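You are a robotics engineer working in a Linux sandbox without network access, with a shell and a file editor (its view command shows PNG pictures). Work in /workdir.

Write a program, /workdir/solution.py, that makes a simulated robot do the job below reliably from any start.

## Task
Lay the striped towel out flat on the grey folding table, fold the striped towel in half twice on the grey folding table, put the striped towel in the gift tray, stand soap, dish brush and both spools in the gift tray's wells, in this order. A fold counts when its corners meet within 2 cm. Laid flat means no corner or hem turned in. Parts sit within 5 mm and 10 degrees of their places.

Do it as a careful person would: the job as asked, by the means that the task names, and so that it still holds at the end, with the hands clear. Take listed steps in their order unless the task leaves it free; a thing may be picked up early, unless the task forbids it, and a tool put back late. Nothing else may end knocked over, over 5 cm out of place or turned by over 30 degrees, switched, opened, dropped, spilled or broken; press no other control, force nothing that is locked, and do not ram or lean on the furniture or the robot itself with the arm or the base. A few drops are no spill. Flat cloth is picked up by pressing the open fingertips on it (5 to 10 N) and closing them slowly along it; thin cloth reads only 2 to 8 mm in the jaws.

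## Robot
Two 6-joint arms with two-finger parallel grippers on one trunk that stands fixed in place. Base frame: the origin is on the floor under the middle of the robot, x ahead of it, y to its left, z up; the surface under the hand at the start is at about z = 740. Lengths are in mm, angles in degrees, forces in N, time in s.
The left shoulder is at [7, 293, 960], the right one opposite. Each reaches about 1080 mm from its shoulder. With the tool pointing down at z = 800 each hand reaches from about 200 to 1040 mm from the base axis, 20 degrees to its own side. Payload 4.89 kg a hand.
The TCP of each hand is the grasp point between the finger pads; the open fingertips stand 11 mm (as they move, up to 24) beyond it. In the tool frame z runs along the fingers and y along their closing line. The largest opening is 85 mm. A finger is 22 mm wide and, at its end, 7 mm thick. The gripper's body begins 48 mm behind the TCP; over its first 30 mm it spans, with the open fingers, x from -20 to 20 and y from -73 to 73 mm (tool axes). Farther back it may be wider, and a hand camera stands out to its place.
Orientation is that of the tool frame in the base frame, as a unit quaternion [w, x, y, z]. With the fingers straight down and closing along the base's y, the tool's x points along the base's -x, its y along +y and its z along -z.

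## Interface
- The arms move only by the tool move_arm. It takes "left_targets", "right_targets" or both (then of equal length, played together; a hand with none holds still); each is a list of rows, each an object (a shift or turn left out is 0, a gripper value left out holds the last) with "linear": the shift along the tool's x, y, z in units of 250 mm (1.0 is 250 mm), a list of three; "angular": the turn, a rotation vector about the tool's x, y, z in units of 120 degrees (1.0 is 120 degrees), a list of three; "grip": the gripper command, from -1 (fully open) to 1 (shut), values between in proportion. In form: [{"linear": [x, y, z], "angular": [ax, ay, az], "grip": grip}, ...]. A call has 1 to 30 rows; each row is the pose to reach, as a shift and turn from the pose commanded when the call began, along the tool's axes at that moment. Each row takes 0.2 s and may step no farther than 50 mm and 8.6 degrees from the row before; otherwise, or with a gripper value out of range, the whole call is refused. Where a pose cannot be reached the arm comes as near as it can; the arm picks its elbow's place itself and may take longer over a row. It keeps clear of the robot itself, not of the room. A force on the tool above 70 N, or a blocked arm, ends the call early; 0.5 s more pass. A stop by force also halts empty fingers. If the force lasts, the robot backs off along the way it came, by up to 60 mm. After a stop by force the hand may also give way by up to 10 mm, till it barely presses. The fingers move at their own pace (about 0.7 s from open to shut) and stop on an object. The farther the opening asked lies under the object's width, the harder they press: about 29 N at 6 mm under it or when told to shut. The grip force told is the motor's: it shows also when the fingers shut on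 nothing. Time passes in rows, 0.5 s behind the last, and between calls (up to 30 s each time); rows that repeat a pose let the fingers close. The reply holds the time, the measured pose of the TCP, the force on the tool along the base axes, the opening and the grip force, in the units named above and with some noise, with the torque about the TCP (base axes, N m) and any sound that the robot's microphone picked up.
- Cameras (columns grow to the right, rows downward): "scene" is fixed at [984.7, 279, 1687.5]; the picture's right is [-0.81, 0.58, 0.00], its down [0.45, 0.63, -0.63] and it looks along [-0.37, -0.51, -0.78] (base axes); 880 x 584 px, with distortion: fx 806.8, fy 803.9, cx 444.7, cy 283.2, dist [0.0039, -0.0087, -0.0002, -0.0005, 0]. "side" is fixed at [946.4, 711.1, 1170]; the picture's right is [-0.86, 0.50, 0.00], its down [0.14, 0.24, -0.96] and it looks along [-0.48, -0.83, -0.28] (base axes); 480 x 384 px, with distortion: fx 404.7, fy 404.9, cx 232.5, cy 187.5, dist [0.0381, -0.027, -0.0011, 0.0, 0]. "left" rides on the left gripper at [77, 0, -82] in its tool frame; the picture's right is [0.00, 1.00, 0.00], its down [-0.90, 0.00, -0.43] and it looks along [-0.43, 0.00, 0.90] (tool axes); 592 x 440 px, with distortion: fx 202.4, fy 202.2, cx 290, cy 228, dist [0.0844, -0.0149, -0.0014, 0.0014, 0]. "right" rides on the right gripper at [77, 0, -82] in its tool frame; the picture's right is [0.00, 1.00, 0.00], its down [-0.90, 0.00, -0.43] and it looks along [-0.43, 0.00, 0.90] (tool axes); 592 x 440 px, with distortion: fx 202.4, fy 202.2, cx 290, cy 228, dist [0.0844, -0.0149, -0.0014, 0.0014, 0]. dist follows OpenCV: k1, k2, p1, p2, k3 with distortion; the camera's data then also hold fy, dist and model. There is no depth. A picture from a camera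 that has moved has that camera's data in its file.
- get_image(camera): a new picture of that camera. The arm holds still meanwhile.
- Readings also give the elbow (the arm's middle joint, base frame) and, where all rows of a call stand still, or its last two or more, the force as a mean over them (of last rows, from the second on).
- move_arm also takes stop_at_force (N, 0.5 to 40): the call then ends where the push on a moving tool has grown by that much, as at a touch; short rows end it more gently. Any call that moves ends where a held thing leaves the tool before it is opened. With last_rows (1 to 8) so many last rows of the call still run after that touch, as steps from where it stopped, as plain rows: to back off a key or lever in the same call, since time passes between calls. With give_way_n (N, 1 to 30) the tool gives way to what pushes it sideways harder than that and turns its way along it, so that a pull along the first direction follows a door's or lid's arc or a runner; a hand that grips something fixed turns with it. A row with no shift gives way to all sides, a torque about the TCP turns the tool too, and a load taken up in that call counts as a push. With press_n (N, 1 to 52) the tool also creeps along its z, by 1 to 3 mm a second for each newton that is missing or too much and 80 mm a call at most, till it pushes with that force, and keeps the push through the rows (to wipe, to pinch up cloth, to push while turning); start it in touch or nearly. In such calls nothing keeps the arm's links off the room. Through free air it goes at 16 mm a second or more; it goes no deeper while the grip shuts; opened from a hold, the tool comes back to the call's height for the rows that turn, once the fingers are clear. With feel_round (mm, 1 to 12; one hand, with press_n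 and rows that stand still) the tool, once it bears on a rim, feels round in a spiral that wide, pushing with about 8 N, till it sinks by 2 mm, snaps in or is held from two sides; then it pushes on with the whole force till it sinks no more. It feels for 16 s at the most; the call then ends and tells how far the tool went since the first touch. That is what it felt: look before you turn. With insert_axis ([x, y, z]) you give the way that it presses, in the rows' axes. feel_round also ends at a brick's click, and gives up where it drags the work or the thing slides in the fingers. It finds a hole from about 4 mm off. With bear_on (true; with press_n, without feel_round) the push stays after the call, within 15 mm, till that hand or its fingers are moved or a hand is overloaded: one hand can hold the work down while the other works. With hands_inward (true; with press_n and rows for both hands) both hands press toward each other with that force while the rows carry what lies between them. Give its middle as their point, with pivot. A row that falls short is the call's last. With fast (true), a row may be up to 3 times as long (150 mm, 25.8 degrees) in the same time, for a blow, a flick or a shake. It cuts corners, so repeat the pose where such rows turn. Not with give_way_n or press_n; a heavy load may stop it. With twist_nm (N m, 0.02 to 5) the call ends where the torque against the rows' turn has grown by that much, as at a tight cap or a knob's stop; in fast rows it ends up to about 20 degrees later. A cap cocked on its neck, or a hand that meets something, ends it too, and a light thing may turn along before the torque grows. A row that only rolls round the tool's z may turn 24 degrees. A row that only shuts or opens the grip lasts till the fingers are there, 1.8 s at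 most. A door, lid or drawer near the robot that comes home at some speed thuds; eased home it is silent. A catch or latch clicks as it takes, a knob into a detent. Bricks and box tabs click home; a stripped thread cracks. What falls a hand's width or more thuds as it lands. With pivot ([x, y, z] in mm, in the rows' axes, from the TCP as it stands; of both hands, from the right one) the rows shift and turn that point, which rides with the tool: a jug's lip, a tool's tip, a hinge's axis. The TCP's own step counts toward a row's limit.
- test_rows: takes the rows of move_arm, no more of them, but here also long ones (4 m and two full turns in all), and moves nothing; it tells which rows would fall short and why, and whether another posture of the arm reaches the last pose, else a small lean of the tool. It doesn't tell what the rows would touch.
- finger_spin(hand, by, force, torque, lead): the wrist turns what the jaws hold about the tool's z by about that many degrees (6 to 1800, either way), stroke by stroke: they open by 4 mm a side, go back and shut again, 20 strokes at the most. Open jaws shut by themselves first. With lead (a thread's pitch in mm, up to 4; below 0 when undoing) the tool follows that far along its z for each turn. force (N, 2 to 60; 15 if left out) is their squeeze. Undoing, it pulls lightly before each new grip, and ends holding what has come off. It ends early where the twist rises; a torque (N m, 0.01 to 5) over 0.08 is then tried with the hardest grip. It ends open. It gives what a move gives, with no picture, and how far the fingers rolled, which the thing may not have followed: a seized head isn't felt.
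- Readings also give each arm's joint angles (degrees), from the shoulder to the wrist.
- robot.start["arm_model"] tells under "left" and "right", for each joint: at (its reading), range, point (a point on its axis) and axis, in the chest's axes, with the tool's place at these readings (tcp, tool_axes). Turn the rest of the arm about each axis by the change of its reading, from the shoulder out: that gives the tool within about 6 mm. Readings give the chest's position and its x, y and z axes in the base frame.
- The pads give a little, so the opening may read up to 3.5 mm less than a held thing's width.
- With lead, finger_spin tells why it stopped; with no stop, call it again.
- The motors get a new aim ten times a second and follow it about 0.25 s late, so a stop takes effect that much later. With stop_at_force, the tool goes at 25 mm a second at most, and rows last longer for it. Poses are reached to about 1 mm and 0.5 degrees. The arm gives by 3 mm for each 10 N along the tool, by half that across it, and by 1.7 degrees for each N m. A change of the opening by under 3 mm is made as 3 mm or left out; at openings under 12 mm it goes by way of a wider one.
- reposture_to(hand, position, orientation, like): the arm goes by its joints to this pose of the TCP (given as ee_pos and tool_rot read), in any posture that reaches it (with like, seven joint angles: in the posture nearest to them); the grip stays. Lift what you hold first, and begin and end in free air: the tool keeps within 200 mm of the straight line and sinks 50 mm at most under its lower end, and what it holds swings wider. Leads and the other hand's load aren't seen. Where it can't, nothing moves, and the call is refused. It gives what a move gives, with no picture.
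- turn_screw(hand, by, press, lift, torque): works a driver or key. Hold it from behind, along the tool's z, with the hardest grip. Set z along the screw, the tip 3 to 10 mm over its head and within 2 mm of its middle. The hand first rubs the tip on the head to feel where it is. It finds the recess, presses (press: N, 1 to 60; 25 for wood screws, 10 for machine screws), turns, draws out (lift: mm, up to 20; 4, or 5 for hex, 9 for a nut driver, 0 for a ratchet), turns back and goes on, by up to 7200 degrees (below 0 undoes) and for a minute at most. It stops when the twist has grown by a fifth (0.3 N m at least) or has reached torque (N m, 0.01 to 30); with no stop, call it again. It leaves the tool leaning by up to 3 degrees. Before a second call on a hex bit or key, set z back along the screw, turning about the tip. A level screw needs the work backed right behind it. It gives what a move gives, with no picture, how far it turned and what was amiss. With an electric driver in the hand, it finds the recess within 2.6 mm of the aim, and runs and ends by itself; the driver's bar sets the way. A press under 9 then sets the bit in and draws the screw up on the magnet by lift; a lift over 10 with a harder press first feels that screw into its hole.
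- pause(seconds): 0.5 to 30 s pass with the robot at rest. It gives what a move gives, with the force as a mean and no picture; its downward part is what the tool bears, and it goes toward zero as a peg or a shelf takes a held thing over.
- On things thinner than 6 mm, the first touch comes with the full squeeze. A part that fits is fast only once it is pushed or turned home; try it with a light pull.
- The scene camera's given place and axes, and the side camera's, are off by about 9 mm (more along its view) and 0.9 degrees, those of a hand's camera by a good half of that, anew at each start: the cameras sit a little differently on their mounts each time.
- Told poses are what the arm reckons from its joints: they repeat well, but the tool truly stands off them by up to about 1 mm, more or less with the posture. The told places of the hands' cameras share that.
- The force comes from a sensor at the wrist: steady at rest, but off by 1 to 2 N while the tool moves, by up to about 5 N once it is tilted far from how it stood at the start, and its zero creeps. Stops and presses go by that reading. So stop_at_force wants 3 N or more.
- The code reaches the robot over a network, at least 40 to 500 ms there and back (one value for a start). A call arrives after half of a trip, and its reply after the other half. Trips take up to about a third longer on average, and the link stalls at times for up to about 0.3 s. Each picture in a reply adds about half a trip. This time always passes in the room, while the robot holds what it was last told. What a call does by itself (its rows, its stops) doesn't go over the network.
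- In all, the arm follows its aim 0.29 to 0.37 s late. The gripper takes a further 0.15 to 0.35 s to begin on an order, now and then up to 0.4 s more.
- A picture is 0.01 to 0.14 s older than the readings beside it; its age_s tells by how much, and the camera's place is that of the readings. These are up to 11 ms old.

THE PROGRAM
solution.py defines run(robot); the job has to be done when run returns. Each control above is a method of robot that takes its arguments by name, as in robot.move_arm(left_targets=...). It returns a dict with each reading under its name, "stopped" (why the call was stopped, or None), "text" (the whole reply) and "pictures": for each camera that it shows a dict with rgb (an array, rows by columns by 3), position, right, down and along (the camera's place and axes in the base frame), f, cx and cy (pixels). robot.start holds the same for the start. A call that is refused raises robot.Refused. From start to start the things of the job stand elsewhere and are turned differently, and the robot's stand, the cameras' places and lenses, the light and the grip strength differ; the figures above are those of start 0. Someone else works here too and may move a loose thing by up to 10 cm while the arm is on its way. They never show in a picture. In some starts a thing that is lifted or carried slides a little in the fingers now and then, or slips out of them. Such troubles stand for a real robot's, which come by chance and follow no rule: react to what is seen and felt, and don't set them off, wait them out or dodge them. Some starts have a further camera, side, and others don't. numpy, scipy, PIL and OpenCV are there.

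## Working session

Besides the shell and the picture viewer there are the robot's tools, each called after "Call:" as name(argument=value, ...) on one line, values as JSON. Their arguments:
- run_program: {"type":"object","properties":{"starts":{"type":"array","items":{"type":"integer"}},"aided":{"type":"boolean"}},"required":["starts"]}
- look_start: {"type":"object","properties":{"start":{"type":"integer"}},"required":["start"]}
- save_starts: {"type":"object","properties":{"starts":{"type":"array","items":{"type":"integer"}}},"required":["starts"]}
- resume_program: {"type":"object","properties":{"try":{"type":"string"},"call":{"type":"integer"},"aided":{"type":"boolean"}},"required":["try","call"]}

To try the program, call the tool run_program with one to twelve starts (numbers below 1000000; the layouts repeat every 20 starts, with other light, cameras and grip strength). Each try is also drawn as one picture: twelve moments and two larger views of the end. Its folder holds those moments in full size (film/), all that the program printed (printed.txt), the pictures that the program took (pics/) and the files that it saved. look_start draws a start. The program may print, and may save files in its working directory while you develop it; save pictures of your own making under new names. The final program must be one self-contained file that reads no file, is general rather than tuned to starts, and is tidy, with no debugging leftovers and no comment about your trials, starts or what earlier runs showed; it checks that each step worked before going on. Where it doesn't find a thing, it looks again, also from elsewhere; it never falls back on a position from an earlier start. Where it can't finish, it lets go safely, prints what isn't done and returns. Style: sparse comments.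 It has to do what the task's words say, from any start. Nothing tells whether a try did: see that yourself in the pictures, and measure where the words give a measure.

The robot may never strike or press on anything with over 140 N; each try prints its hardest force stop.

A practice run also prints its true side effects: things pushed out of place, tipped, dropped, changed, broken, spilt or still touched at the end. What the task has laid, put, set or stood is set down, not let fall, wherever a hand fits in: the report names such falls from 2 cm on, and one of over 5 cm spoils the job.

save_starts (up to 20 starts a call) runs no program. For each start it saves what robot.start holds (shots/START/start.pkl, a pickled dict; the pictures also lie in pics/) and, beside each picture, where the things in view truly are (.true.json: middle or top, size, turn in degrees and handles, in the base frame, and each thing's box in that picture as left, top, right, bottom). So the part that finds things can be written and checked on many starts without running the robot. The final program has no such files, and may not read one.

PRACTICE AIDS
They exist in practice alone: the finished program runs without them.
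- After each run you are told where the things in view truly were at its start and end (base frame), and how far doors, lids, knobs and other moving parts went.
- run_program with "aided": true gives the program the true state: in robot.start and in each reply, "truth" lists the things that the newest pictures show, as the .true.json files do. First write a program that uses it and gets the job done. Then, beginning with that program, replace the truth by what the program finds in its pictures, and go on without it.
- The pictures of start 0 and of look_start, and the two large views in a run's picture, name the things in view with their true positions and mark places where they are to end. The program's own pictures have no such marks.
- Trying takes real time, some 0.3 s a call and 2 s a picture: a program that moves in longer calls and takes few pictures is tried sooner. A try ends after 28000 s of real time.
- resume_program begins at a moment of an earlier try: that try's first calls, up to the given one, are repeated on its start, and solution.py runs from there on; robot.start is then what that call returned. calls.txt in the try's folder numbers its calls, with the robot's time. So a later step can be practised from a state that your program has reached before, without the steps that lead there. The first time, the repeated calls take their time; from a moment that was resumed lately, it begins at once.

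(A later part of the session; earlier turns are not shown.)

```bash
cd /workdir; ls runs | tail -5; ls runs/084* | head -30; for d in runs/084*/*/ ; do echo "== $d"; cat $d/printed.txt | cut -c1-140; done 2>/dev/null | head -150; nproc; free -g; cat dev/e30.py dev/final.sh dev/build.sh
```

```text
084_start115
084_start116
084_start117
084_start118
084_start119
runs/084_start102:
calls.txt
film
film.png
pics
printed.txt
solution.py

runs/084_start103:
calls.txt
film
film.png
pics
printed.txt
solution.py

runs/084_start104:
calls.txt
film
film.png
pics
printed.txt
solution.py

runs/084_start110:
calls.txt
film
film.png
pics
printed.txt
== runs/084_start102/film/
== runs/084_start102/pics/
== runs/084_start103/film/
== runs/084_start103/pics/
== runs/084_start104/film/
== runs/084_start104/pics/
== runs/084_start110/film/
== runs/084_start110/pics/
== runs/084_start112/film/
== runs/084_start112/pics/
== runs/084_start113/film/
== runs/084_start113/pics/
== runs/084_start114/film/
== runs/084_start114/pics/
== runs/084_start115/film/
== runs/084_start115/pics/
== runs/084_start116/film/
== runs/084_start116/pics/
== runs/084_start117/film/
== runs/084_start117/pics/
== runs/084_start118/film/
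== runs/084_start118/pics/
== runs/084_start119/film/
== runs/084_start119/pics/
2
               total        used        free      shared  buff/cache   available
Mem:               3           0           3           0           0           3
Swap:              0           0           0
class Cap(Exception): pass
_place, _fill, _run, _flatten = Job.place_towel, Wells.fill, run, Job.flatten
CAP = 1350
def place(s, attempt):
    if attempt == 0:
        with open("job.pkl", "wb") as f: pickle.dump((s.tray.place, s.rig.mounts, s.rig.wall, s.edge, s.middle, s.rig.aim), f)
    if s.rig.state["clock"] > CAP: raise Cap
    try: _place(s, attempt)
    finally: log("ATTEMPT", attempt, "%.0f" % s.rig.state["clock"], spread_now(s.rig))
    say("TOWEL OK", attempt, "%.0f" % s.rig.state["clock"], spread_now(s.rig))
def fill(s, attempt):
    s.job.parts_mode = True
    _fill(s, attempt)
    say("WELLS OK %.0f" % s.rig.state["clock"], spread_now(s.rig))
_fl = Job.note
def note(s, tag, *a, **kw):
    if tag.startswith("flatten") and s.rig.state["clock"] > CAP + 200: raise Cap
    _fl(s, tag, *a, **kw)
Job.place_towel, Wells.fill, Job.note = place, fill, note
def run(robot):
    try: _run(robot)
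    except Cap: say("time cap")
#!/bin/sh
cd /workdir; python3 - <<'P'
import glob,re
s=''.join(open(f).read() for f in sorted(glob.glob('src/*.py')))
s=s.replace('''
    def note(self, *a, **k):
        pass
''','')
s=re.sub(r'(?m)^ *(self|job|self\.job)\.note\(.*\n','',s)
s=re.sub(r'\n{4,}','\n\n\n',s).rstrip('\n')+'\n'
assert 'note' not in s
open('solution.py','w').write(s)
P
python3 -m py_compile solution.py && wc -l solution.py; python3 dev/lint.py; awk 'length>150' solution.py | wc -l; grep -n "#" solution.py | cut -c1-170
#!/bin/sh
cd /workdir; cat src/*.py dev/debug.py "$@" > solution.py; python3 -m py_compile solution.py && wc -l solution.py
python3 dev/lint.py
```

```bash
cd /workdir; for d in runs/084_start*; do echo "== $d $(tail -1 $d/calls.txt)"; cat $d/printed.txt | cut -c1-140; done; diff src_bak_083/50_towel.py src/50_towel.py; diff src_bak_083/20_rig.py src/20_rig.py
```

```text
== runs/084_start102 3176 5987.0 s move_arm
Setback: a layer slipped out of the fingers in the second fold.
Setback: the towel's corners do not meet.
Setback: a layer slipped out of the fingers in the second fold.
Setback: a layer stayed behind in the second fold.
Setback: a move ended early (stopped in row 4 (right hand): the force on the tool passed its limit at 70 N (the readings are from after the 
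Done.
== runs/084_start103 629 1190.2 s move_arm
Setback: the towel's corners do not meet.
Done.
== runs/084_start104 2025 3617.4 s move_arm
Setback: a layer slipped out of the fingers in the second fold.
Setback: the towel's corners do not meet.
Setback: the corners do not meet after the first fold.
Setback: the towel's corners do not meet.
Setback: the towel's corners do not meet.
Setback: no clear way for the hands.
Setback: no clear way for the hands.
Setback: a layer slipped out of the fingers in the second fold.
Done.
== runs/084_start110 3215 6139.4 s move_arm
Setback: the towel's corners do not meet.
Setback: the corners do not meet after the first fold.
Setback: the towel's corners do not meet.
Setback: a layer stayed behind in the second fold.
Setback: the corners do not meet after the first fold.
Setback: a layer stayed behind in the second fold.
Setback: the towel's corners do not meet.
Setback: the towel's corners do not meet.
Setback: the towel's corners do not meet.
Not done: folding the towel and laying it in the tray; standing the parts in their wells.
== runs/084_start112 886 1567.6 s move_arm
Setback: a layer stayed behind in the second fold.
Setback: no clear way for the hands.
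Setback: no clear way for the hands.
Done.
== runs/084_start113 2337 4131.4 s move_arm
Setback: a layer stayed behind in the second fold.
Setback: the towel's corners do not meet.
Setback: a layer slipped out of the fingers in the second fold.
Setback: a move ended early (fell short).
Setback: a move ended early (fell short).
Setback: a layer slipped out of the fingers in the second fold.
Setback: a layer slipped out of the fingers in the second fold.
Setback: a layer slipped out of the fingers in the second fold.
Setback: a move ended early (fell short).
Setback: the towel's corners do not meet.
Done.
== runs/084_start114 2727 5313.8 s move_arm
Setback: the towel's corners do not meet.
Setback: the towel's corners do not meet.
Setback: the towel's corners do not meet.
Setback: a layer stayed behind in the second fold.
Setback: a layer slipped out of the fingers in the second fold.
Setback: the towel's corners do not meet.
Done.
== runs/084_start115 792 1462.7 s move_arm
Setback: a layer slipped out of the fingers in the second fold.
Done.
== runs/084_start116 349 736.1 s move_arm
Done.
== runs/084_start117 2711 6073.3 s move_arm
Setback: the towel's corners do not meet.
Setback: the towel could not be laid flat.
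Setback: the towel could not be laid flat.
Setback: the towel could not be laid flat.
Not done: folding the towel and laying it in the tray; standing the parts in their wells.
== runs/084_start118 2367 4252.9 s move_arm
Setback: the towel's corners do not meet.
Setback: a move ended early (fell short).
Setback: the corners do not meet after the first fold.
Setback: the towel's corners do not meet.
Setback: the towel's corners do not meet.
Setback: the towel's corners do not meet.
Setback: the towel's corners do not meet.
Setback: the towel's corners do not meet.
Setback: a move ended early (fell short).
Setback: a move ended early (fell short).
Setback: a move ended early (stopped in row 4 (left hand): the force on the tool passed its limit at 70 N (the readings are from after the s
Setback: a move ended early (fell short).
Not done: folding the towel and laying it in the tray; standing the parts in their wells.
== runs/084_start119 1908 3774.2 s move_arm
Setback: a layer stayed behind in the second fold.
Setback: the towel's corners do not meet.
Setback: the corners do not meet after the first fold.
Setback: a layer slipped out of the fingers in the second fold.
Setback: the towel's corners do not meet.
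Setback: a layer stayed behind in the second fold.
Done.
52c52,53
<                 fine = cv2.GaussianBlur(np.abs(cv2.GaussianBlur(grey, (0, 0), 0.9 / step) - cv2.GaussianBlur(grey, (0, 0), 2.2 / step)), (0, 0), 2 / step)
---
>                 sharp, soft = (cv2.GaussianBlur(grey, (0, 0), k / step) for k in (0.9, 2.2))
>                 fine = cv2.GaussianBlur(np.abs(sharp - soft), (0, 0), 2 / step)
193c194,195
<             pads = [np.mean([self.value(self.mask, near + s * (opening / 2 + 8) * d + k * across) for k in (-9, -4, 0, 4, 9)], axis=0) for s in (-1, 1)]
---
>             pads = [np.mean([self.value(self.mask, near + s * (opening / 2 + 8) * d + k * across) for k in (-9, -4, 0, 4, 9)], axis=0)
>                     for s in (-1, 1)]
181c181,182
<                     least = min(least, gap(*bodies.values()), (both[:, 1] - both[:, 3]).min() - self.wall, self.back - (both[:, 0] + both[:, 3]).max(),
---
>                     least = min(least, gap(*bodies.values()), (both[:, 1] - both[:, 3]).min() - self.wall,
>                                 self.back - (both[:, 0] + both[:, 3]).max(),
224c225,226
<     def view_pose(self, hand, target, distance, yaw=0.0, lean=(0, 0)):
---
>     @staticmethod
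>     def view_pose(target, distance, yaw=0.0, lean=(0, 0)):
235c237
<             goal, other = self.view_pose(hand, target, *how), HANDS[hand == "left"]
---
>             goal, other = self.view_pose(target, *how), HANDS[hand == "left"]
```

```bash
cd /workdir; cat src/50_towel.py; cat dev/debug.py
```

```text
LONG, WIDE = 392.0, 263.0
BANDS = [(0, 9)] + [(a + 63.4 * k, b + 63.4 * k) for k in range(4) for a, b in ((23, 32), (40.5, 44.5))] + [(254.5, 263)]


def stripes(v, hem):
    """How blue the towel is at v mm from a hem; hem 0 has the wide stripe next to it."""
    v = WIDE - v if hem else v
    return sum(np.clip(0.5 + np.minimum(v - a, b - v) / 3, 0, 1) for a, b in BANDS)


def disc(radius):
    return cv2.getStructuringElement(cv2.MORPH_ELLIPSE, (2 * int(radius) + 1,) * 2)


def line_up(xy, angles):
    """The bearing along which the points form the sharpest lines."""
    def sharpness(angle):
        counts = np.bincount(np.int32(xy @ heading(angle - 90) + 2000), minlength=1)
        return (ndimage.gaussian_filter1d(np.float32(counts), 1.5) ** 2).sum()

    return max(max(angles, key=sharpness) + np.arange(-2, 2, 0.25), key=sharpness)


class Corner:
    """A corner of the towel: `along` runs down its hem, `inward` across the stripes; `hem` tells the two hems apart."""

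    def __init__(self, xy, along, inward, hem=None, score=0.0):
        self.xy, self.along, self.inward, self.hem, self.score = xy, along, inward, hem, score
        self.whole, self.overhang = False, vec(0, 0)

    def at(self, u, v):
        return self.xy + np.multiply.outer(u, self.along) + np.multiply.outer(v, self.inward)

    def shifted(self, by):
        return Corner(self.xy + by, self.along, self.inward, self.hem, self.score)


class Cloth:
    """The towel as the views show it from above."""

    def __init__(self, views, centre, half, keep_out=None, step=1.5, level=TABLE + 2):
        self.grid = grid = Grid(centre, half, step)
        points = grid.points(level)
        colour, detail, best = np.zeros((*grid.shape, 3), np.float32), np.zeros(grid.shape), np.zeros(grid.shape)
        for view in views:
            values, seen = view.sample(view.log, points)
            seen = cv2.erode(np.uint8(seen), disc(7 / step)) > 0
            if seen.any():
                cool = values[seen][:, 2] - values[seen][:, 0]
                values -= np.median(values[seen][cool > np.percentile(cool, 75) - 0.25], axis=0)
                grey = values[..., :2].mean(2)
                sharp, soft = (cv2.GaussianBlur(grey, (0, 0), k / step) for k in (0.9, 2.2))
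                fine = cv2.GaussianBlur(np.abs(sharp - soft), (0, 0), 2 / step)
                nearness = seen / np.linalg.norm(points - view.pose()[0], axis=2)
                better = nearness > best
                colour[better], best[better] = values[better], nearness[better]
                detail[better] = fine[better] / (np.percentile(fine[seen], 25) + 1e-3)
        self.seen, self.colour = best > 0, colour
        usable = self.seen if keep_out is None else self.seen & ~keep_out(points)
        tint = cv2.GaussianBlur(colour[..., 2] - colour[..., 0], (0, 0), 0.8 / step)
        ground = cv2.blur(cv2.morphologyEx(np.maximum(tint, -0.1), cv2.MORPH_OPEN, disc(12 / step)), (9, 9))
        blue = (tint - np.minimum(ground, 0.2)) * (colour[..., 2] > -1.3)
        full = np.clip(0.8 * cv2.dilate(blue, disc(15 / step)), 0.3, 0.9)
        blue = np.clip((blue - 0.06) / (full - 0.06), 0, 1) * usable
        lines = cv2.morphologyEx(np.uint8(blue > 0.55), cv2.MORPH_OPEN, np.ones((2, 2)))
        lines &= np.uint8(ndimage.binary_dilation(cv2.erode(lines, disc(14 / step)), iterations=int(30 / step)) == 0)
        labels, count = ndimage.label(cv2.dilate(lines, disc(30 / step)))
        near = labels == 1 + np.argmax(ndimage.sum(lines, labels, range(1, count + 1))) if count else labels > 0
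        self.blue, self.lines = blue * near, lines * near
        wood = cv2.morphologyEx(np.uint8(tint < -0.4), cv2.MORPH_OPEN, disc(8 / step))
        outline = (detail > 3.5) & (cv2.dilate(np.uint8(near), disc(22 / step)) > cv2.dilate(wood, disc(12 / step))) & usable
        body = ndimage.binary_fill_holes(cv2.morphologyEx(np.uint8(outline), cv2.MORPH_CLOSE, disc(6 / step)))
        body = cv2.dilate(cv2.erode(np.uint8(body), disc(12 / step)), disc(6 / step))
        labels, _ = ndimage.label(body | cv2.morphologyEx(self.lines, cv2.MORPH_CLOSE, disc(9 / step)))
        self.mask = ndimage.binary_fill_holes(np.isin(labels, labels[self.lines > 0]))
        self.points = grid.xy(np.argwhere(self.mask))
        self.area = cv2.morphologyEx(np.uint8(self.mask), cv2.MORPH_CLOSE, disc(29 / step), borderValue=0).sum() * step ** 2
        rim = cv2.dilate(np.uint8(self.mask), disc(6 / step)) > 0
        self.whole = self.area > 4000 and self.seen[rim].all() and not (rim[[0, -1]].any() or rim[:, [0, -1]].any())

    def value(self, image, xy):
        return ndimage.map_coordinates(np.float32(image), np.moveaxis(self.grid.cell(xy), -1, 0), order=1)

    def corners(self):
        """Corners that lie open, best first, found by the pattern of stripe ends."""
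        def pattern(u, v, hem):
            return np.clip(0.5 + u / 3, 0, 1) * stripes(v, hem)

        def likeness(x, hem, flip):
            corner = Corner(x[:2], x[4] * heading(x[2]), x[5] * flip * heading(x[2] + 90 + x[3]), hem)
            return corner, self.value(smooth, corner.at(u, v)).ravel()

        if not self.lines.any():
            return []
        rows, columns = (slice(max(i.min() - 12, 0), i.max() + 12, 2) for i in np.nonzero(self.lines))
        smooth = cv2.GaussianBlur(np.float32(self.blue), (0, 0), 1 / self.grid.step)
        coarse = cv2.GaussianBlur(smooth, (0, 0), 1.5 / self.grid.step)[rows, columns]
        cells = np.moveaxis(np.indices((49, 49)) - 24, 0, -1) * 2 * self.grid.step
        seeds = []
        for flip, angle in product((1, -1), range(0, 360, 10)):
            u, v = cells @ heading(angle), cells @ heading(angle + 90) * flip
            inside = np.float32((u > -14) & (u < 34) & (v > -14) & (v < 54))
            total, square = (cv2.filter2D(m, -1, inside, borderType=cv2.BORDER_CONSTANT) for m in (coarse, coarse ** 2))
            spread = np.sqrt(np.maximum(square - total ** 2 / inside.sum(), 0) + 3)
            for hem in (0, 1):
                kernel = pattern(u, v, hem) * inside
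                kernel = np.float32(unit(kernel - kernel.sum() / inside.sum() * inside))
                score = cv2.filter2D(coarse, -1, kernel, borderType=cv2.BORDER_CONSTANT) / spread
                for i, j in np.argwhere((score == cv2.dilate(score, np.ones((9, 9)))) & (score > 0.5)):
                    seeds.append((score[i, j], self.grid.xy((rows.start + 2 * i, columns.start + 2 * j)), angle, hem, flip))
        u, v = np.meshgrid(np.arange(-14, 34, 2.0), np.arange(-14, 54, 1.5))
        found, tried = [], []
        for _, xy, angle, hem, flip in sorted(seeds, key=lambda s: -s[0]):
            if len(tried) < 40 and not any(length(xy - t[0]) < 14 and abs(wrap(angle - t[1])) < 25 and t[2:] == (hem, flip) for t in tried):
                tried.append((xy, angle, hem, flip))
                wanted = pattern(u, v, hem).ravel()
                x = least_squares(lambda x: np.r_[likeness(np.r_[x[:4], 1, x[4]], hem, flip)[1] - wanted, x[3] / 15, (x[4] - 1) * 12],
                                  vec(*xy, angle, 0, 1), x_scale=(1, 1, 2, 2, 0.02), diff_step=None, max_nfev=12).x
                corner, seen = likeness(np.r_[x[:4], 1, x[4]], hem, flip)
                beyond = self.value(self.mask, corner.at(u, v)[(u < -7) | (v < -7)]).mean()
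                corner.score = unit(seen - seen.mean()) @ unit(wanted - wanted.mean()) - abs(x[3]) / 300 - 0.08 * beyond
                corner.whole = corner.score > 0.88 and self.value(self.blue, corner.at(*np.mgrid[2:9, 2:7])).mean() > 0.7
                corner.inward = unit(corner.inward)
                found.append(corner)
        found.sort(key=lambda c: -c.score)
        return [c for i, c in enumerate(found) if all(length(c.xy - d.xy) > 25 for d in found[:i])]

    def top_corner(self, guess, reach=30):
        """The corner of the uppermost layer near a guess, told by its stripes alone, as lower layers may stand out."""
        def likeness(corner, u, v):
            weight = np.exp(-v / 70) * self.value(self.seen, corner.at(u, v))
            pair = [self.value(self.blue, corner.at(u, v)), np.clip(0.5 + u / 3, 0, 1) * stripes(v, corner.hem)]
            a, b = (unit((weight * (p - (weight * p).sum() / (weight.sum() + 1))).ravel()) for p in pair)
            return a @ b

        xy, shifts = self.grid.xy(np.argwhere(self.lines)), np.arange(-reach, reach + 0.1, 0.5)
        angle = line_up(xy[np.linalg.norm(xy - guess.at(45, 58), axis=1) < 55], bearing(guess.along) + np.arange(-14, 15, 2))
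        best = Corner(guess.xy, heading(angle), heading(angle + 90) * np.sign(heading(angle + 90) @ guess.inward))
        inner, end = np.mgrid[18:45:4, 11:112], np.mgrid[-12:26, 11:56:1.5]
        for _ in range(2):
            best = max((Corner(best.at(0, k), best.along, best.inward, hem) for k in shifts for hem in (0, 1) if guess.hem in (hem, None)),
                       key=lambda c: likeness(c, *inner))
            best = max((best.shifted(k * best.along) for k in shifts), key=lambda c: likeness(c, *end))
            shifts = shifts[np.abs(shifts) < 6]
        best = max((best.shifted(k * best.inward) for k in shifts / 2), key=lambda c: likeness(c, *np.mgrid[4:26, 11:56:0.5]))
        best.score = likeness(best, *end)
        uv = (xy - best.xy) @ np.c_[best.along, best.inward]
        uv = uv[np.all(np.abs(uv - (19, 0)) < (51, 48), axis=1)]
        best.overhang = -np.percentile(uv, 1, axis=0) if len(uv) else vec(99, 99)
        return best

    def hem_end(self, corner):
        """Follows the hem from a corner; gives the place where it ends and how long it was."""
        p, angle, trail = corner.at(12, 4.5), bearing(corner.along), []
        side = np.sign(corner.along[0] * corner.inward[1] - corner.along[1] * corner.inward[0])
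        ahead, turns = np.arange(4, 17, 3)[:, None], np.arange(-24, 25, 4)
        while len(trail) < (LONG - 12) / 6:
            fits = []
            for t in turns:
                line, across = p + ahead * heading(angle + t), heading(angle + t + 90)
                middle = np.mean([self.value(self.blue, line + k * across) for k in (-2, 0, 2)])
                fits.append((middle - 0.25 * self.value(self.blue, line + 10 * side * across).mean() - abs(t) / 250, t, middle))
            _, t, middle = max(fits)
            if middle < 0.35:
                break
            p, angle = p + 6 * heading(angle + t), angle + 0.6 * t
            trail.append(p)
        if len(trail) < 10:
            return None, 0
        along = unit(trail[-10] - trail[-2])
        inward = side * vec(along[1], -along[0])
        return Corner(trail[-1] - 4.5 * inward - 6 * along, along, inward, corner.hem), 18 + 6 * len(trail)

    def tips(self):
        """The points of the outline that stick out, the sharpest first."""
        mask = np.float32(self.mask)
        around = disc(45 / self.grid.step).astype(np.float32)
        crowd = cv2.filter2D(mask, -1, around / around.sum(), borderType=cv2.BORDER_CONSTANT)
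        edge = np.argwhere(self.mask & (cv2.erode(np.uint8(self.mask), disc(1)) == 0))
        xy, blue = self.grid.xy(edge), cv2.dilate(self.lines, disc(5 / self.grid.step))
        far = np.linalg.norm(xy - self.points.mean(0), axis=1)
        tips = []
        for i in np.argsort(crowd[tuple(edge.T)] - 0.25 * far / far.max() - 0.05 * blue[tuple(edge.T)]):
            if len(tips) < 6 and all(length(xy[i] - t) > 70 for t in tips):
                tips.append(xy[i])
        return tips

    def spot(self, tip, opening, way=None):
        """The place and closing line nearest the tip at which both fingertips come down on cloth."""
        near = self.points[np.linalg.norm(self.points - tip, axis=1) < 75][::3]
        best = (np.inf, None, None)
        for angle in range(0, 180, 15) if len(near) else ():
            d, across = heading(angle), heading(angle + 90)
            pads = [np.mean([self.value(self.mask, near + s * (opening / 2 + 8) * d + k * across) for k in (-9, -4, 0, 4, 9)], axis=0)
                    for s in (-1, 1)]
            cost = np.linalg.norm(near - tip, axis=1) + 60 * (1 - np.minimum(*pads)) + 1000 * (np.minimum(*pads) < 0.55)
            cost += 0 if way is None else 30 * (1 - abs(d @ way))
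            if cost.min() < min(best[0], 1000):
                best = cost.min(), near[cost.argmin()], d if way is None or d @ way > 0 else -d
        return best[1:]

    def sheet(self):
        """Where the four corners belong, a hem's pair first, if the towel lies nearly open with its stripes along y."""
        if self.area < 0.86 * LONG * WIDE:
            return None
        pack = Pack(self)
        u = (pack.low[0] + pack.high[0]) / 2
        near, far = np.median([pack.extent(1, u + k) for k in (-120, -60, 0, 60, 120)], axis=0)
        if abs(pack.high[0] - pack.low[0] - LONG) < 40 and abs(far - near - WIDE) < 25 and abs(pack.along[0]) < 0.35:
            return pack.at(u + LONG / 2 * vec(-1, 1, 1, -1), (near + far) / 2 + WIDE / 2 * vec(1, 1, -1, -1))


class Pack:
    """The folded towel, measured along its stripes (u, which grows with y) and across them (v, which grows with x)."""

    def __init__(self, cloth):
        self.cloth, xy = cloth, cloth.grid.xy(np.argwhere(cloth.lines))
        angle = line_up(xy, range(0, 180, 2))
        self.along, self.across = heading(angle), heading(angle - 90)
        self.uv = np.c_[xy @ self.along, xy @ self.across]
        self.low, self.high = np.percentile(self.uv, (0.3, 99.7), axis=0)
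        self.size, self.middle = self.high - self.low, self.at(*(self.low + self.high) / 2)

    def at(self, u, v):
        return np.multiply.outer(u, self.along) + np.multiply.outer(v, self.across)

    def extent(self, axis, at, half=12):
        """The outermost blue along an axis, in the strip at a place on the other axis."""
        strip = self.uv[np.abs(self.uv[:, 1 - axis] - at) < half, axis]
        return np.percentile(strip, (0.5, 99.5)) if len(strip) else vec(0, 0)

    def corner(self, left, far):
        ends = self.low, self.high
        return Corner(self.at(ends[left][0], ends[far][1]), -self.along if left else self.along, -self.across if far else self.across)



# ---- dev only
import time, os, pickle, json
np.set_printoptions(suppress=True, precision=1, linewidth=200)
_logf = open("log.txt", "a", buffering=1)
def log(*a): print(*a, file=_logf)
def say(*a): print(*a); log(*a)
_move = Rig.move
def _logged(s, *legs, **kw):
    t = time.time(); r = _move(s, *legs, **kw)
    hs = [h for h in HANDS if any(h in l for l in legs)]
    log("  [%.1f|%.1fs]" % (s.state["clock"], time.time() - t), kw, r, *["%s p%s y%.0f l%s f%s w%.1f" % (h[0], s.at(h), s.aim[h][3], s.aim[h][4:6].round(), s.force(h), s.width(h)) for h in hs])
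    if r == "fell short": log("SHORT", s.state["text"][:100], s.state["text"].split("chest axes")[1][60:500])
    return r
Rig.move = _logged
_look = Rig.look
VIEWS = []
def _looked(s, hand):
    v = _look(s, hand); VIEWS.append(None)
    v.index = len(VIEWS) - 1
    log("  look", hand, v.index, "w%.0f" % s.width(hand))
    with open("view%03d.pkl" % v.index, "wb") as f:
        p = dict(v.picture); p["rgb"] = cv2.imencode(".png", np.ascontiguousarray(p["rgb"]), [cv2.IMWRITE_PNG_COMPRESSION, 1])[1]
        pickle.dump((p, hand, {h: m.copy() for h, m in s.mounts.items()}, s.width(hand), s.state.get("truth"), s.state["clock"]), f)
    return v
Rig.look = _looked
def true(rig, name, key):
    t = rig.state.get("truth") or []
    return [np.array(o[key]) for o in t if o["name"] == name and key in o]
def tw(rig, tag="", loud=False):
    if not true(rig, "striped towel", "own_corners"): return None
    C = true(rig, "striped towel", "own_corners")[0]
    d = np.linalg.norm(C[:, None] - C, axis=2)
    (say if loud else log)("TOWEL", tag, C.astype(int).tolist(), "open", true(rig, "striped towel", "lies_open")[0].item(), "top", true(rig, "striped towel", "top_z")[0], "mid", true(rig, "striped towel", "centre")[0], "sides", d[[0, 1, 2, 3], [1, 2, 3, 0]].round(), "diag", d[[0, 1], [2, 3]].round())
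    return C
def layout():
    return int(os.getcwd().split("start")[-1]) % 20
def known(name, key):
    return [np.array(t[key]) for t in json.load(open(f"/workdir/shots/{layout()}/pics/000_scene.true.json"))["things"] if t["name"] == name and key in t]
def variant(n):
    k = 0
    while True:
        try:
            os.close(os.open("/workdir/dev/var/%d" % k, os.O_CREAT | os.O_EXCL)); say("VARIANT", k % n); return k % n
        except FileExistsError: k += 1
def bgr(im): return np.ascontiguousarray(im[:, :, ::-1])
def px(g, xy): return tuple(np.round(g.cell(xy))[::-1].astype(int).tolist())
NOTES = [0]
NAMES = {'soap': 'round soap', 'dish brush': 'dish brush', 'spool': 'yarn spool'}
def round_(x): return round(float(x), 2)
def _note(s, tag, cloth=None, corners=None, part=None, kind=None, foot=None, mark=None, error=None):
    if error is not None and not isinstance(error, Trouble):
        import traceback; say(''.join(traceback.format_exception(error))[-600:])
    if getattr(s, "parts_mode", False):
        if foot is not None: part = Part(kind, foot + kind.height / 2 * Z)
        extra = ""
        if part is not None:
            T = [o for o in s.rig.state.get("truth") or [] if o["name"] == NAMES[part.kind.name]]
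            if T: o = min(T, key=lambda o: length(o["centre"] - part.middle)); extra = "true-est %s tilt %s" % (o["centre"] - part.middle, o.get("tilt"))
        return log("NOTE %.0f" % s.rig.state["clock"], tag, extra)
    C = tw(s.rig, "%.0fs " % s.rig.state["clock"] + tag)
    if mark is not None and C is not None: log('   MARK', mark.hem, '%.2f' % mark.score, 'oh', mark.overhang.round().astype(int).tolist(), [(i, (p[:2] - mark.xy).round().astype(int).tolist(), int(p[2] - 740)) for i, p in enumerate(C) if length(p[:2] - mark.xy) < 45])
    if C is None: log("NOTE", s.rig.state["clock"], tag)
    if cloth is not None:
        log("   corners", [(c.xy.round().tolist(), c.hem, round(c.score, 2)) for c in (corners or [])[:6]])
        im = drawcloth(cloth.views, cloth, C, corners, 0.8)
        g = cloth.grid; m = (cloth.points.min(0) + cloth.points.max(0)) / 2
        i, j = np.clip(g.cell(m).astype(int) - (130, 180), 0, np.maximum(np.array(g.shape) - (260, 360), 0))
        im = im[i:i + 260, j:j + 360].copy(); cv2.putText(im, tag, (4, 250), 0, 0.5, (0, 0, 0), 1, cv2.LINE_AA)
        cv2.imwrite("note%03d.png" % NOTES[0], im); NOTES[0] += 1
Job.note = _note
def drawcloth(v,c,C=None,corners=None,minscore=0.6):
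    g=c.grid; vs=v if isinstance(v,list) else [v]
    im=np.zeros((*g.shape,3),np.uint8); best=np.zeros(g.shape); P=g.points(742)
    for v in vs:
        t,s=v.sample(v.rgb,P); near=s/np.linalg.norm(P-v.pose()[0],axis=2); im[near>best]=t[near>best]; best=np.maximum(best,near)
    im=bgr(im)
    cs,_=cv2.findContours(np.uint8(c.mask),cv2.RETR_LIST,cv2.CHAIN_APPROX_NONE); cv2.drawContours(im,cs,-1,(0,255,0),1)
    if C is not None:
        for k,p in enumerate(C): cv2.circle(im,px(g,p),4,(0,0,255),1); cv2.putText(im,str(k),tuple(np.add(px(g,p),(5,-3)).tolist()),0,0.35,(0,0,255))
    for k in corners or []:
        if k.score>minscore:
            col=(255,0,255) if k.hem else (0,140,255)
            cv2.line(im,px(g,k.xy),px(g,k.at(34,0)),col,2); cv2.line(im,px(g,k.xy),px(g,k.at(0,54)),col,1)
            cv2.putText(im,'%.0f'%(k.score*100),px(g,k.at(-22,-22)),0,0.45,(0,0,0),1,cv2.LINE_AA)
    return im
def mism(rig, tag):
    C = tw(rig, tag)
    if C is not None: say("%.0f" % rig.state["clock"], tag, "01", (C[0] - C[1])[:2], "32", (C[3] - C[2])[:2], "03", (C[0] - C[3])[:2], "12", (C[1] - C[2])[:2], "top", true(rig, "striped towel", "top_z")[0])
    return C
def resumed(robot, run):
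    job = Job(robot); rig = job.rig
    place, mounts, rig.wall, job.edge, job.middle, _ = pickle.load(open(f"/workdir/runs/{run}_start{os.getcwd().split('start')[-1]}/job.pkl", "rb"))
    job.tray = Tray(*place); job.rest = vec(max(590, job.edge + 190), job.middle[1]); rig.back = job.edge + 690; rig.mounts.update(mounts)
    return job, rig
def quad(rig, tag):
    C = tw(rig, tag); say(tag, (C - np.r_[C[:, :2].mean(0), C[:, 2].min()]).round().astype(int).tolist().__repr__().replace(" ", ""), "max %.0f" % np.linalg.norm(C[:, None] - C, axis=2).max(), "top %.0f" % true(rig, "striped towel", "top_z")[0], "w", *[round(rig.width(h), 1) for h in HANDS])
    return C
def moved_all(leg, by): return {h: moved(p, by) for h, p in leg.items()}
Job.test_error = lambda s: 0
def packlog(job, pack, tag, reach):
    C = tw(job.rig, tag); U = np.c_[C[:, :2] @ pack.along - pack.high[0], C[:, :2] @ pack.across - pack.high[1], C[:, 2] - 740]
    say(tag, "size", pack.high - pack.low, "ang %.0f" % bearing(pack.along), "true", U.round().astype(int).tolist().__repr__().replace(" ", ""),
        "hem", *["%.1f/%.2f" % (pack.hem(u, reach)[0] - pack.high[1], pack.hem(u, reach)[1]) for u in (pack.high[0] - 22, pack.low[0] + 25)], "max %.0f" % np.linalg.norm(C[:, None] - C, axis=2).max())
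def spread_now(rig):
    C = tw(rig)
    if C is None: return "-"
    d = C[:, None] - C
    return "xy %.0f 3d %.0f" % (np.linalg.norm(d[..., :2], axis=2).max(), np.linalg.norm(d, axis=2).max())
```

```bash
cd /workdir; cat dev/lib.py | head -40; cat dev/mont.py; cat dev/f5.py; python3 dev/f5.py 083 | cut -c1-220 | head -120; cat runs/084_start103/pics/$(ls runs/084_start103/pics | grep json | sed -n 30p)
```

```text
import json, glob, sys, time, os, pickle
for _f in sorted(glob.glob('/workdir/src/*.py')): exec(compile(open(_f).read(), _f, 'exec'))
np.set_printoptions(suppress=True, precision=1, linewidth=200)
sys.path.insert(0, '/workdir/dev')
from mont import mont
def loadpic(path):
    c = json.load(open(path[:-4] + ".json"))
    c["rgb"] = cv2.imread(path)[:, :, ::-1].copy()
    return c
def loadview(path, mounts, opening=85.0):
    return View(loadpic(path), 'left' if 'left' in os.path.basename(path) else 'right', mounts, opening)
import functools
@functools.cache
def truth(n):
    return json.load(open(f'/workdir/shots/{n%20}/pics/000_scene.true.json'))['things']
def thing(n, name, key):
    return [np.array(t[key]) for t in truth(n) if t['name'] == name and key in t]
def runview(run, i, mounts=None):
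    p, hand, m, w, tr, clock = pickle.load(open(f'/workdir/runs/{run}/view{i:03d}.pkl', 'rb'))
    p['rgb'] = cv2.imdecode(p['rgb'], 1)
    v = View(p, hand, m if mounts is None else mounts, w); v.truth = tr; v.clock = clock; v.index = i
    return v
def runviews(run, mounts=None):
    return [runview(run, i, mounts) for i in range(len(glob.glob(f'/workdir/runs/{run}/view*.pkl')))]
def bgr(im): return np.ascontiguousarray(im[:, :, ::-1])
def px(g, xy): return tuple(np.round(g.cell(xy))[::-1].astype(int).tolist())
def drawcloth(v,c,C=None,corners=None,minscore=0.6):
    g=c.grid; vs=v if isinstance(v,list) else [v]
    im=np.zeros((*g.shape,3),np.uint8); best=np.zeros(g.shape); P=g.points(742)
    for v in vs:
        t,s=v.sample(v.rgb,P); near=s/np.linalg.norm(P-v.pose()[0],axis=2); im[near>best]=t[near>best]; best=np.maximum(best,near)
    im=bgr(im)
    cs,_=cv2.findContours(np.uint8(c.mask),cv2.RETR_LIST,cv2.CHAIN_APPROX_NONE); cv2.drawContours(im,cs,-1,(0,255,0),1)
    if C is not None:
        for k,p in enumerate(C): cv2.circle(im,px(g,p),4,(0,0,255),1); cv2.putText(im,str(k),tuple(np.add(px(g,p),(5,-3)).tolist()),0,0.35,(0,0,255))
    for k in corners or []:
        if k.score>minscore:
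            col=(255,0,255) if k.hem else (0,140,255)
            cv2.line(im,px(g,k.xy),px(g,k.at(34,0)),col,2); cv2.line(im,px(g,k.xy),px(g,k.at(0,54)),col,1)
            cv2.putText(im,'%.0f'%(k.score*100),px(g,k.at(-22,-22)),0,0.45,(0,0,0),1,cv2.LINE_AA)
import sys, cv2, numpy as np
def mont(files, out, cols=4, w=None, labels=None):
    ims=[cv2.imread(f) if isinstance(f,str) else f for f in files]
    if w is None: w=ims[0].shape[1]
    ims=[cv2.resize(i,(w,int(i.shape[0]*w/i.shape[1])),interpolation=cv2.INTER_AREA) for i in ims]
    h=max(i.shape[0] for i in ims)
    rows=(len(ims)+cols-1)//cols
    M=np.zeros((rows*h,cols*w,3),np.uint8)
    for k,i in enumerate(ims):
        i=i.copy()
        lab=labels[k] if labels else (files[k].split('/')[-1][:-4] if isinstance(files[k],str) else str(k))
        cv2.putText(i,lab,(4,16),0,0.5,(0,0,255),1,cv2.LINE_AA)
        M[k//cols*h:k//cols*h+i.shape[0],k%cols*w:(k%cols+1)*w]=i
    cv2.imwrite(out,M)
if __name__=='__main__':
    mont(sys.argv[4:],sys.argv[1],int(sys.argv[2]),int(sys.argv[3]))
import re,sys,glob,numpy as np
sq=lambda a:str(np.asarray(a).tolist()).replace(' ','')
for d in sorted(sum([glob.glob('/workdir/runs/%s_*'%r) for r in sys.argv[1:]],[])):
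    L=open(d+'/log.txt').read().split('\n'); o=None
    for i,l in enumerate(L):
        m=re.match(r'TOWEL (\d+)s (.*?) (\[\[\d+, -?\d+, \d+\].*?\]\]) open',l)
        if not m: continue
        t,tag,C=int(m[1]),m[2],np.array(eval(m[3]))
        tag=re.sub(r'\.0(?!\d)|\.(?=[ \]])','',re.sub(r'\s+',' ',tag))
        if tag.startswith('fold1'):
            k=np.argsort(C[:,0]); n,f=[sorted(p,key=lambda i:-C[i,2]) for p in (k[:2],k[2:])]; o=n+f[::-1]; F=C[o]
            print('\n'+d[-3:],t,'F1',tag.split('under')[1].replace(' ',''),'true',sq((F[1]-F[0])[:2]),sq((F[2]-F[3])[:2]),end=' ')
        elif tag.startswith('pinched'): print('P',tag[8:].replace(' ',''),sq((C[o]-F)[[0,2,3],0]),end=' ')
        elif tag.startswith('flight'): print('fl',tag[7:].split('lean')[0].replace(' ',''),'zB',C[o[2],2]-740,end=' ')
        elif tag.startswith('turned'): print('\n      land',tag[15:].replace(' ',''),sq(C[o[1:]]-np.r_[C[o[0],:2],740]),end=' ')
        elif tag.startswith('judge'): print('\n      ',tag[6:].replace('size ','').replace('overhang ',''),sq(C[o[1:]]-np.r_[C[o[0],:2],740]),end=' ')
        elif tag.startswith(('bay',)): print(tag,end=' ')

260 610 F1 [[5,3],[1,-3]] true [2,-4] [4,-5] P [6.8,4.3] [7,-22,-18] fl [4,4.3] zB 70 
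      land [195,109] [[1,-4,1],[55,0,8],[46,4,20]] 
       0.94 [197.9 111.3] [-1.6 4.9] [[3,-5,1],[8,3,13],[1,5,10]] 
       0.95 [196.3 107.8] [ 0.7 -0.1] [[0,-8,6],[0,2,18],[0,4,15]] bay depth 18 
261 265 F1 [[-2,6],[0,-6]] true [8,0] [8,-2] P [4,4.8] [9,-26,-29] fl [3.6,4.4] zB 71 
      land [189,111] [[6,0,1],[61,4,10],[53,3,15]] 
       0.95 [202.2 127.3] [-0.4 23.1] [[2,-2,1],[28,12,7],[14,7,7]] 
261 686 F1 [[2,-1],[6,1]] true [-1,-3] [-1,0] P [7.6,5.1] [9,-19,-21] fl [4.4,2.5] zB 68 
      land [191,112] [[-1,-2,1],[54,-5,20],[47,-1,19]] 
       0.90 [196 119.3] [-1.1 11 ] [[3,0,1],[14,-1,7],[0,-1,6]] 
       0.92 [196.3 117.2] [-1.2 9.4] [[1,0,6],[14,3,12],[0,0,10]] bay depth 16 
262 335 F1 [[7,2],[4,-2]] true [0,-4] [5,-7] P [3.2,3.6] [9,-14,-18] P [9.7,3.6] [16,-14,-22] fl [9.2,3.6] zB 1 
      land [193,139] [[0,-2,2],[127,-47,5],[20,-3,18]] 
       0.77 [191 126] [ 5.9 -1.1] [[3,-2,2],[103,-60,1],[-11,-5,15]] 
264 506 F1 [[2,-4],[5,4]] true [-6,-5] [-1,-4] P [6.4,6.4] [8,-27,-28] fl [4.1,3.5] zB 82 
      land [192,124] [[-6,-5,8],[34,-5,20],[35,1,26]] 
       0.69 [200.3 138.5] [-1.1 30.3] [[-9,-1,7],[43,12,21],[0,5,7]] 
264 788 F1 [[3,8],[-1,-8]] true [3,1] [7,-2] P [4.9,4.9] [5,-7,-21] fl [2.3,4.9] zB 1 
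265 458 F1 [[3,2],[-4,-2]] true [3,-3] [5,-2] P [4.4,4.8] [12,-19,-25] fl [4,4.4] zB 71 
      land [190,111] [[2,-3,1],[56,-1,9],[44,-1,19]] 
       0.93 [191.7 113.6] [0.1 8.3] [[0,-4,1],[10,-1,13],[1,-6,7]] 
       0.94 [193 114] [0.1 9.6] [[0,-4,6],[12,-2,17],[1,-7,10]] bay depth 16 
266 232 F1 [[3,2],[6,-2]] true [6,-3] [2,-6] P [7.6,4.4] [8,-22,-20] fl [3.9,3.9] zB 70 
      land [192,109] [[5,-2,1],[57,-1,9],[52,1,12]] 
       0.94 [193.2 111.5] [0.6 4.2] [[3,-3,1],[10,-1,11],[2,-2,11]] 
       0.93 [194.9 116.8] [-0.9 10.1] [[1,-3,6],[16,1,15],[2,-1,18]] bay depth 10 
267 249 F1 [[4,3],[3,-3]] true [5,-1] [5,0] P [7.5,4.5] [9,-20,-20] fl [4,2.5] zB 70 
      land [190,107] [[4,-1,1],[52,-2,9],[47,0,15]] 
       0.94 [195.2 117.7] [-0.3 11.6] [[6,-3,1],[14,4,9],[-2,3,11]] 
       0.94 [193.8 118.8] [-0.3 11.3] [[8,-4,6],[14,3,14],[-1,1,15]] bay depth 12 
268 255 F1 [[7,12],[4,-12]] true [8,-4] [8,-1] P [2.7,3.5] [11,-19,-22] P [4.9,3.5] [17,-21,-26] fl [4.3,2.4] zB 69 
      land [190,116] [[6,-3,1],[55,-10,15],[47,-7,17]] 
       0.88 [192.2 116.9] [ -0.4 -24 ] [[4,-3,1],[18,-3,10],[2,-5,14]] 
268 1087 F1 [[7,6],[3,-6]] true [5,-6] [3,-1] P [6.5,3.5] [7,-22,-19] fl [5.7,3.5] zB 69 
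      land [191,112] [[4,-5,1],[46,-9,10],[41,-9,24]] 
       0.88 [193.4 123.4] [ 2.3 12.4] [[2,-3,3],[14,-6,16],[1,-8,20]] 
       0.86 [194 121.4] [ 1.9 13.8] [[2,-3,8],[17,-5,19],[1,-10,23]] bay depth 13 
269 234 F1 [[3,-2],[5,2]] true [2,4] [-1,0] P [8.4,3.6] [7,-26,-26] fl [8,3.6] zB 80 
      land [194,121] [[2,4,2],[55,2,18],[24,4,24]] 
       0.84 [196 118.3] [-0.8 11.6] [[-2,4,3],[21,7,20],[7,4,17]] 
269 1531 F1 [[-1,3],[-1,-3]] true [2,4] [-1,8] P [5.2,4.4] [4,-21,-20] fl [4,4.4] zB 74 
      land [194,119] [[2,4,1],[48,7,21],[50,-4,28]] 
       0.78 [195.6 117.9] [19.6 12.9] [[-1,1,2],[-4,-3,13],[12,-4,10]] 
271 224 F1 [[7,0],[5,-0]] true [2,-5] [2,-2] P [4.8,2.9] [8,-19,-19] fl [4,2.4] zB 71 
      land [190,108] [[1,-3,1],[53,-4,11],[43,-2,23]] 
       0.97 [190.6 116.9] [-0.1 11.5] [[1,-5,1],[12,0,8],[-2,-2,4]] 
       0.97 [192.7 116.7] [ 0.9 11.1] [[9,-4,6],[12,0,13],[-3,-3,9]] bay depth 16 
{"position": [510.1, 103.8, 1091.7], "right": [0.0032, 1.0, -0.0014], "down": [0.9023, -0.0023, 0.4312], "along": [0.4312, -0.0028, -0.9022], "f": 202.4, "cx": 290.0, "cy": 228.0, "fy": 202.2, "dist": [0.0844, -0.0149, -0.0014, 0.0014, 0], "model": "radial", "age_s": 0.025}
```

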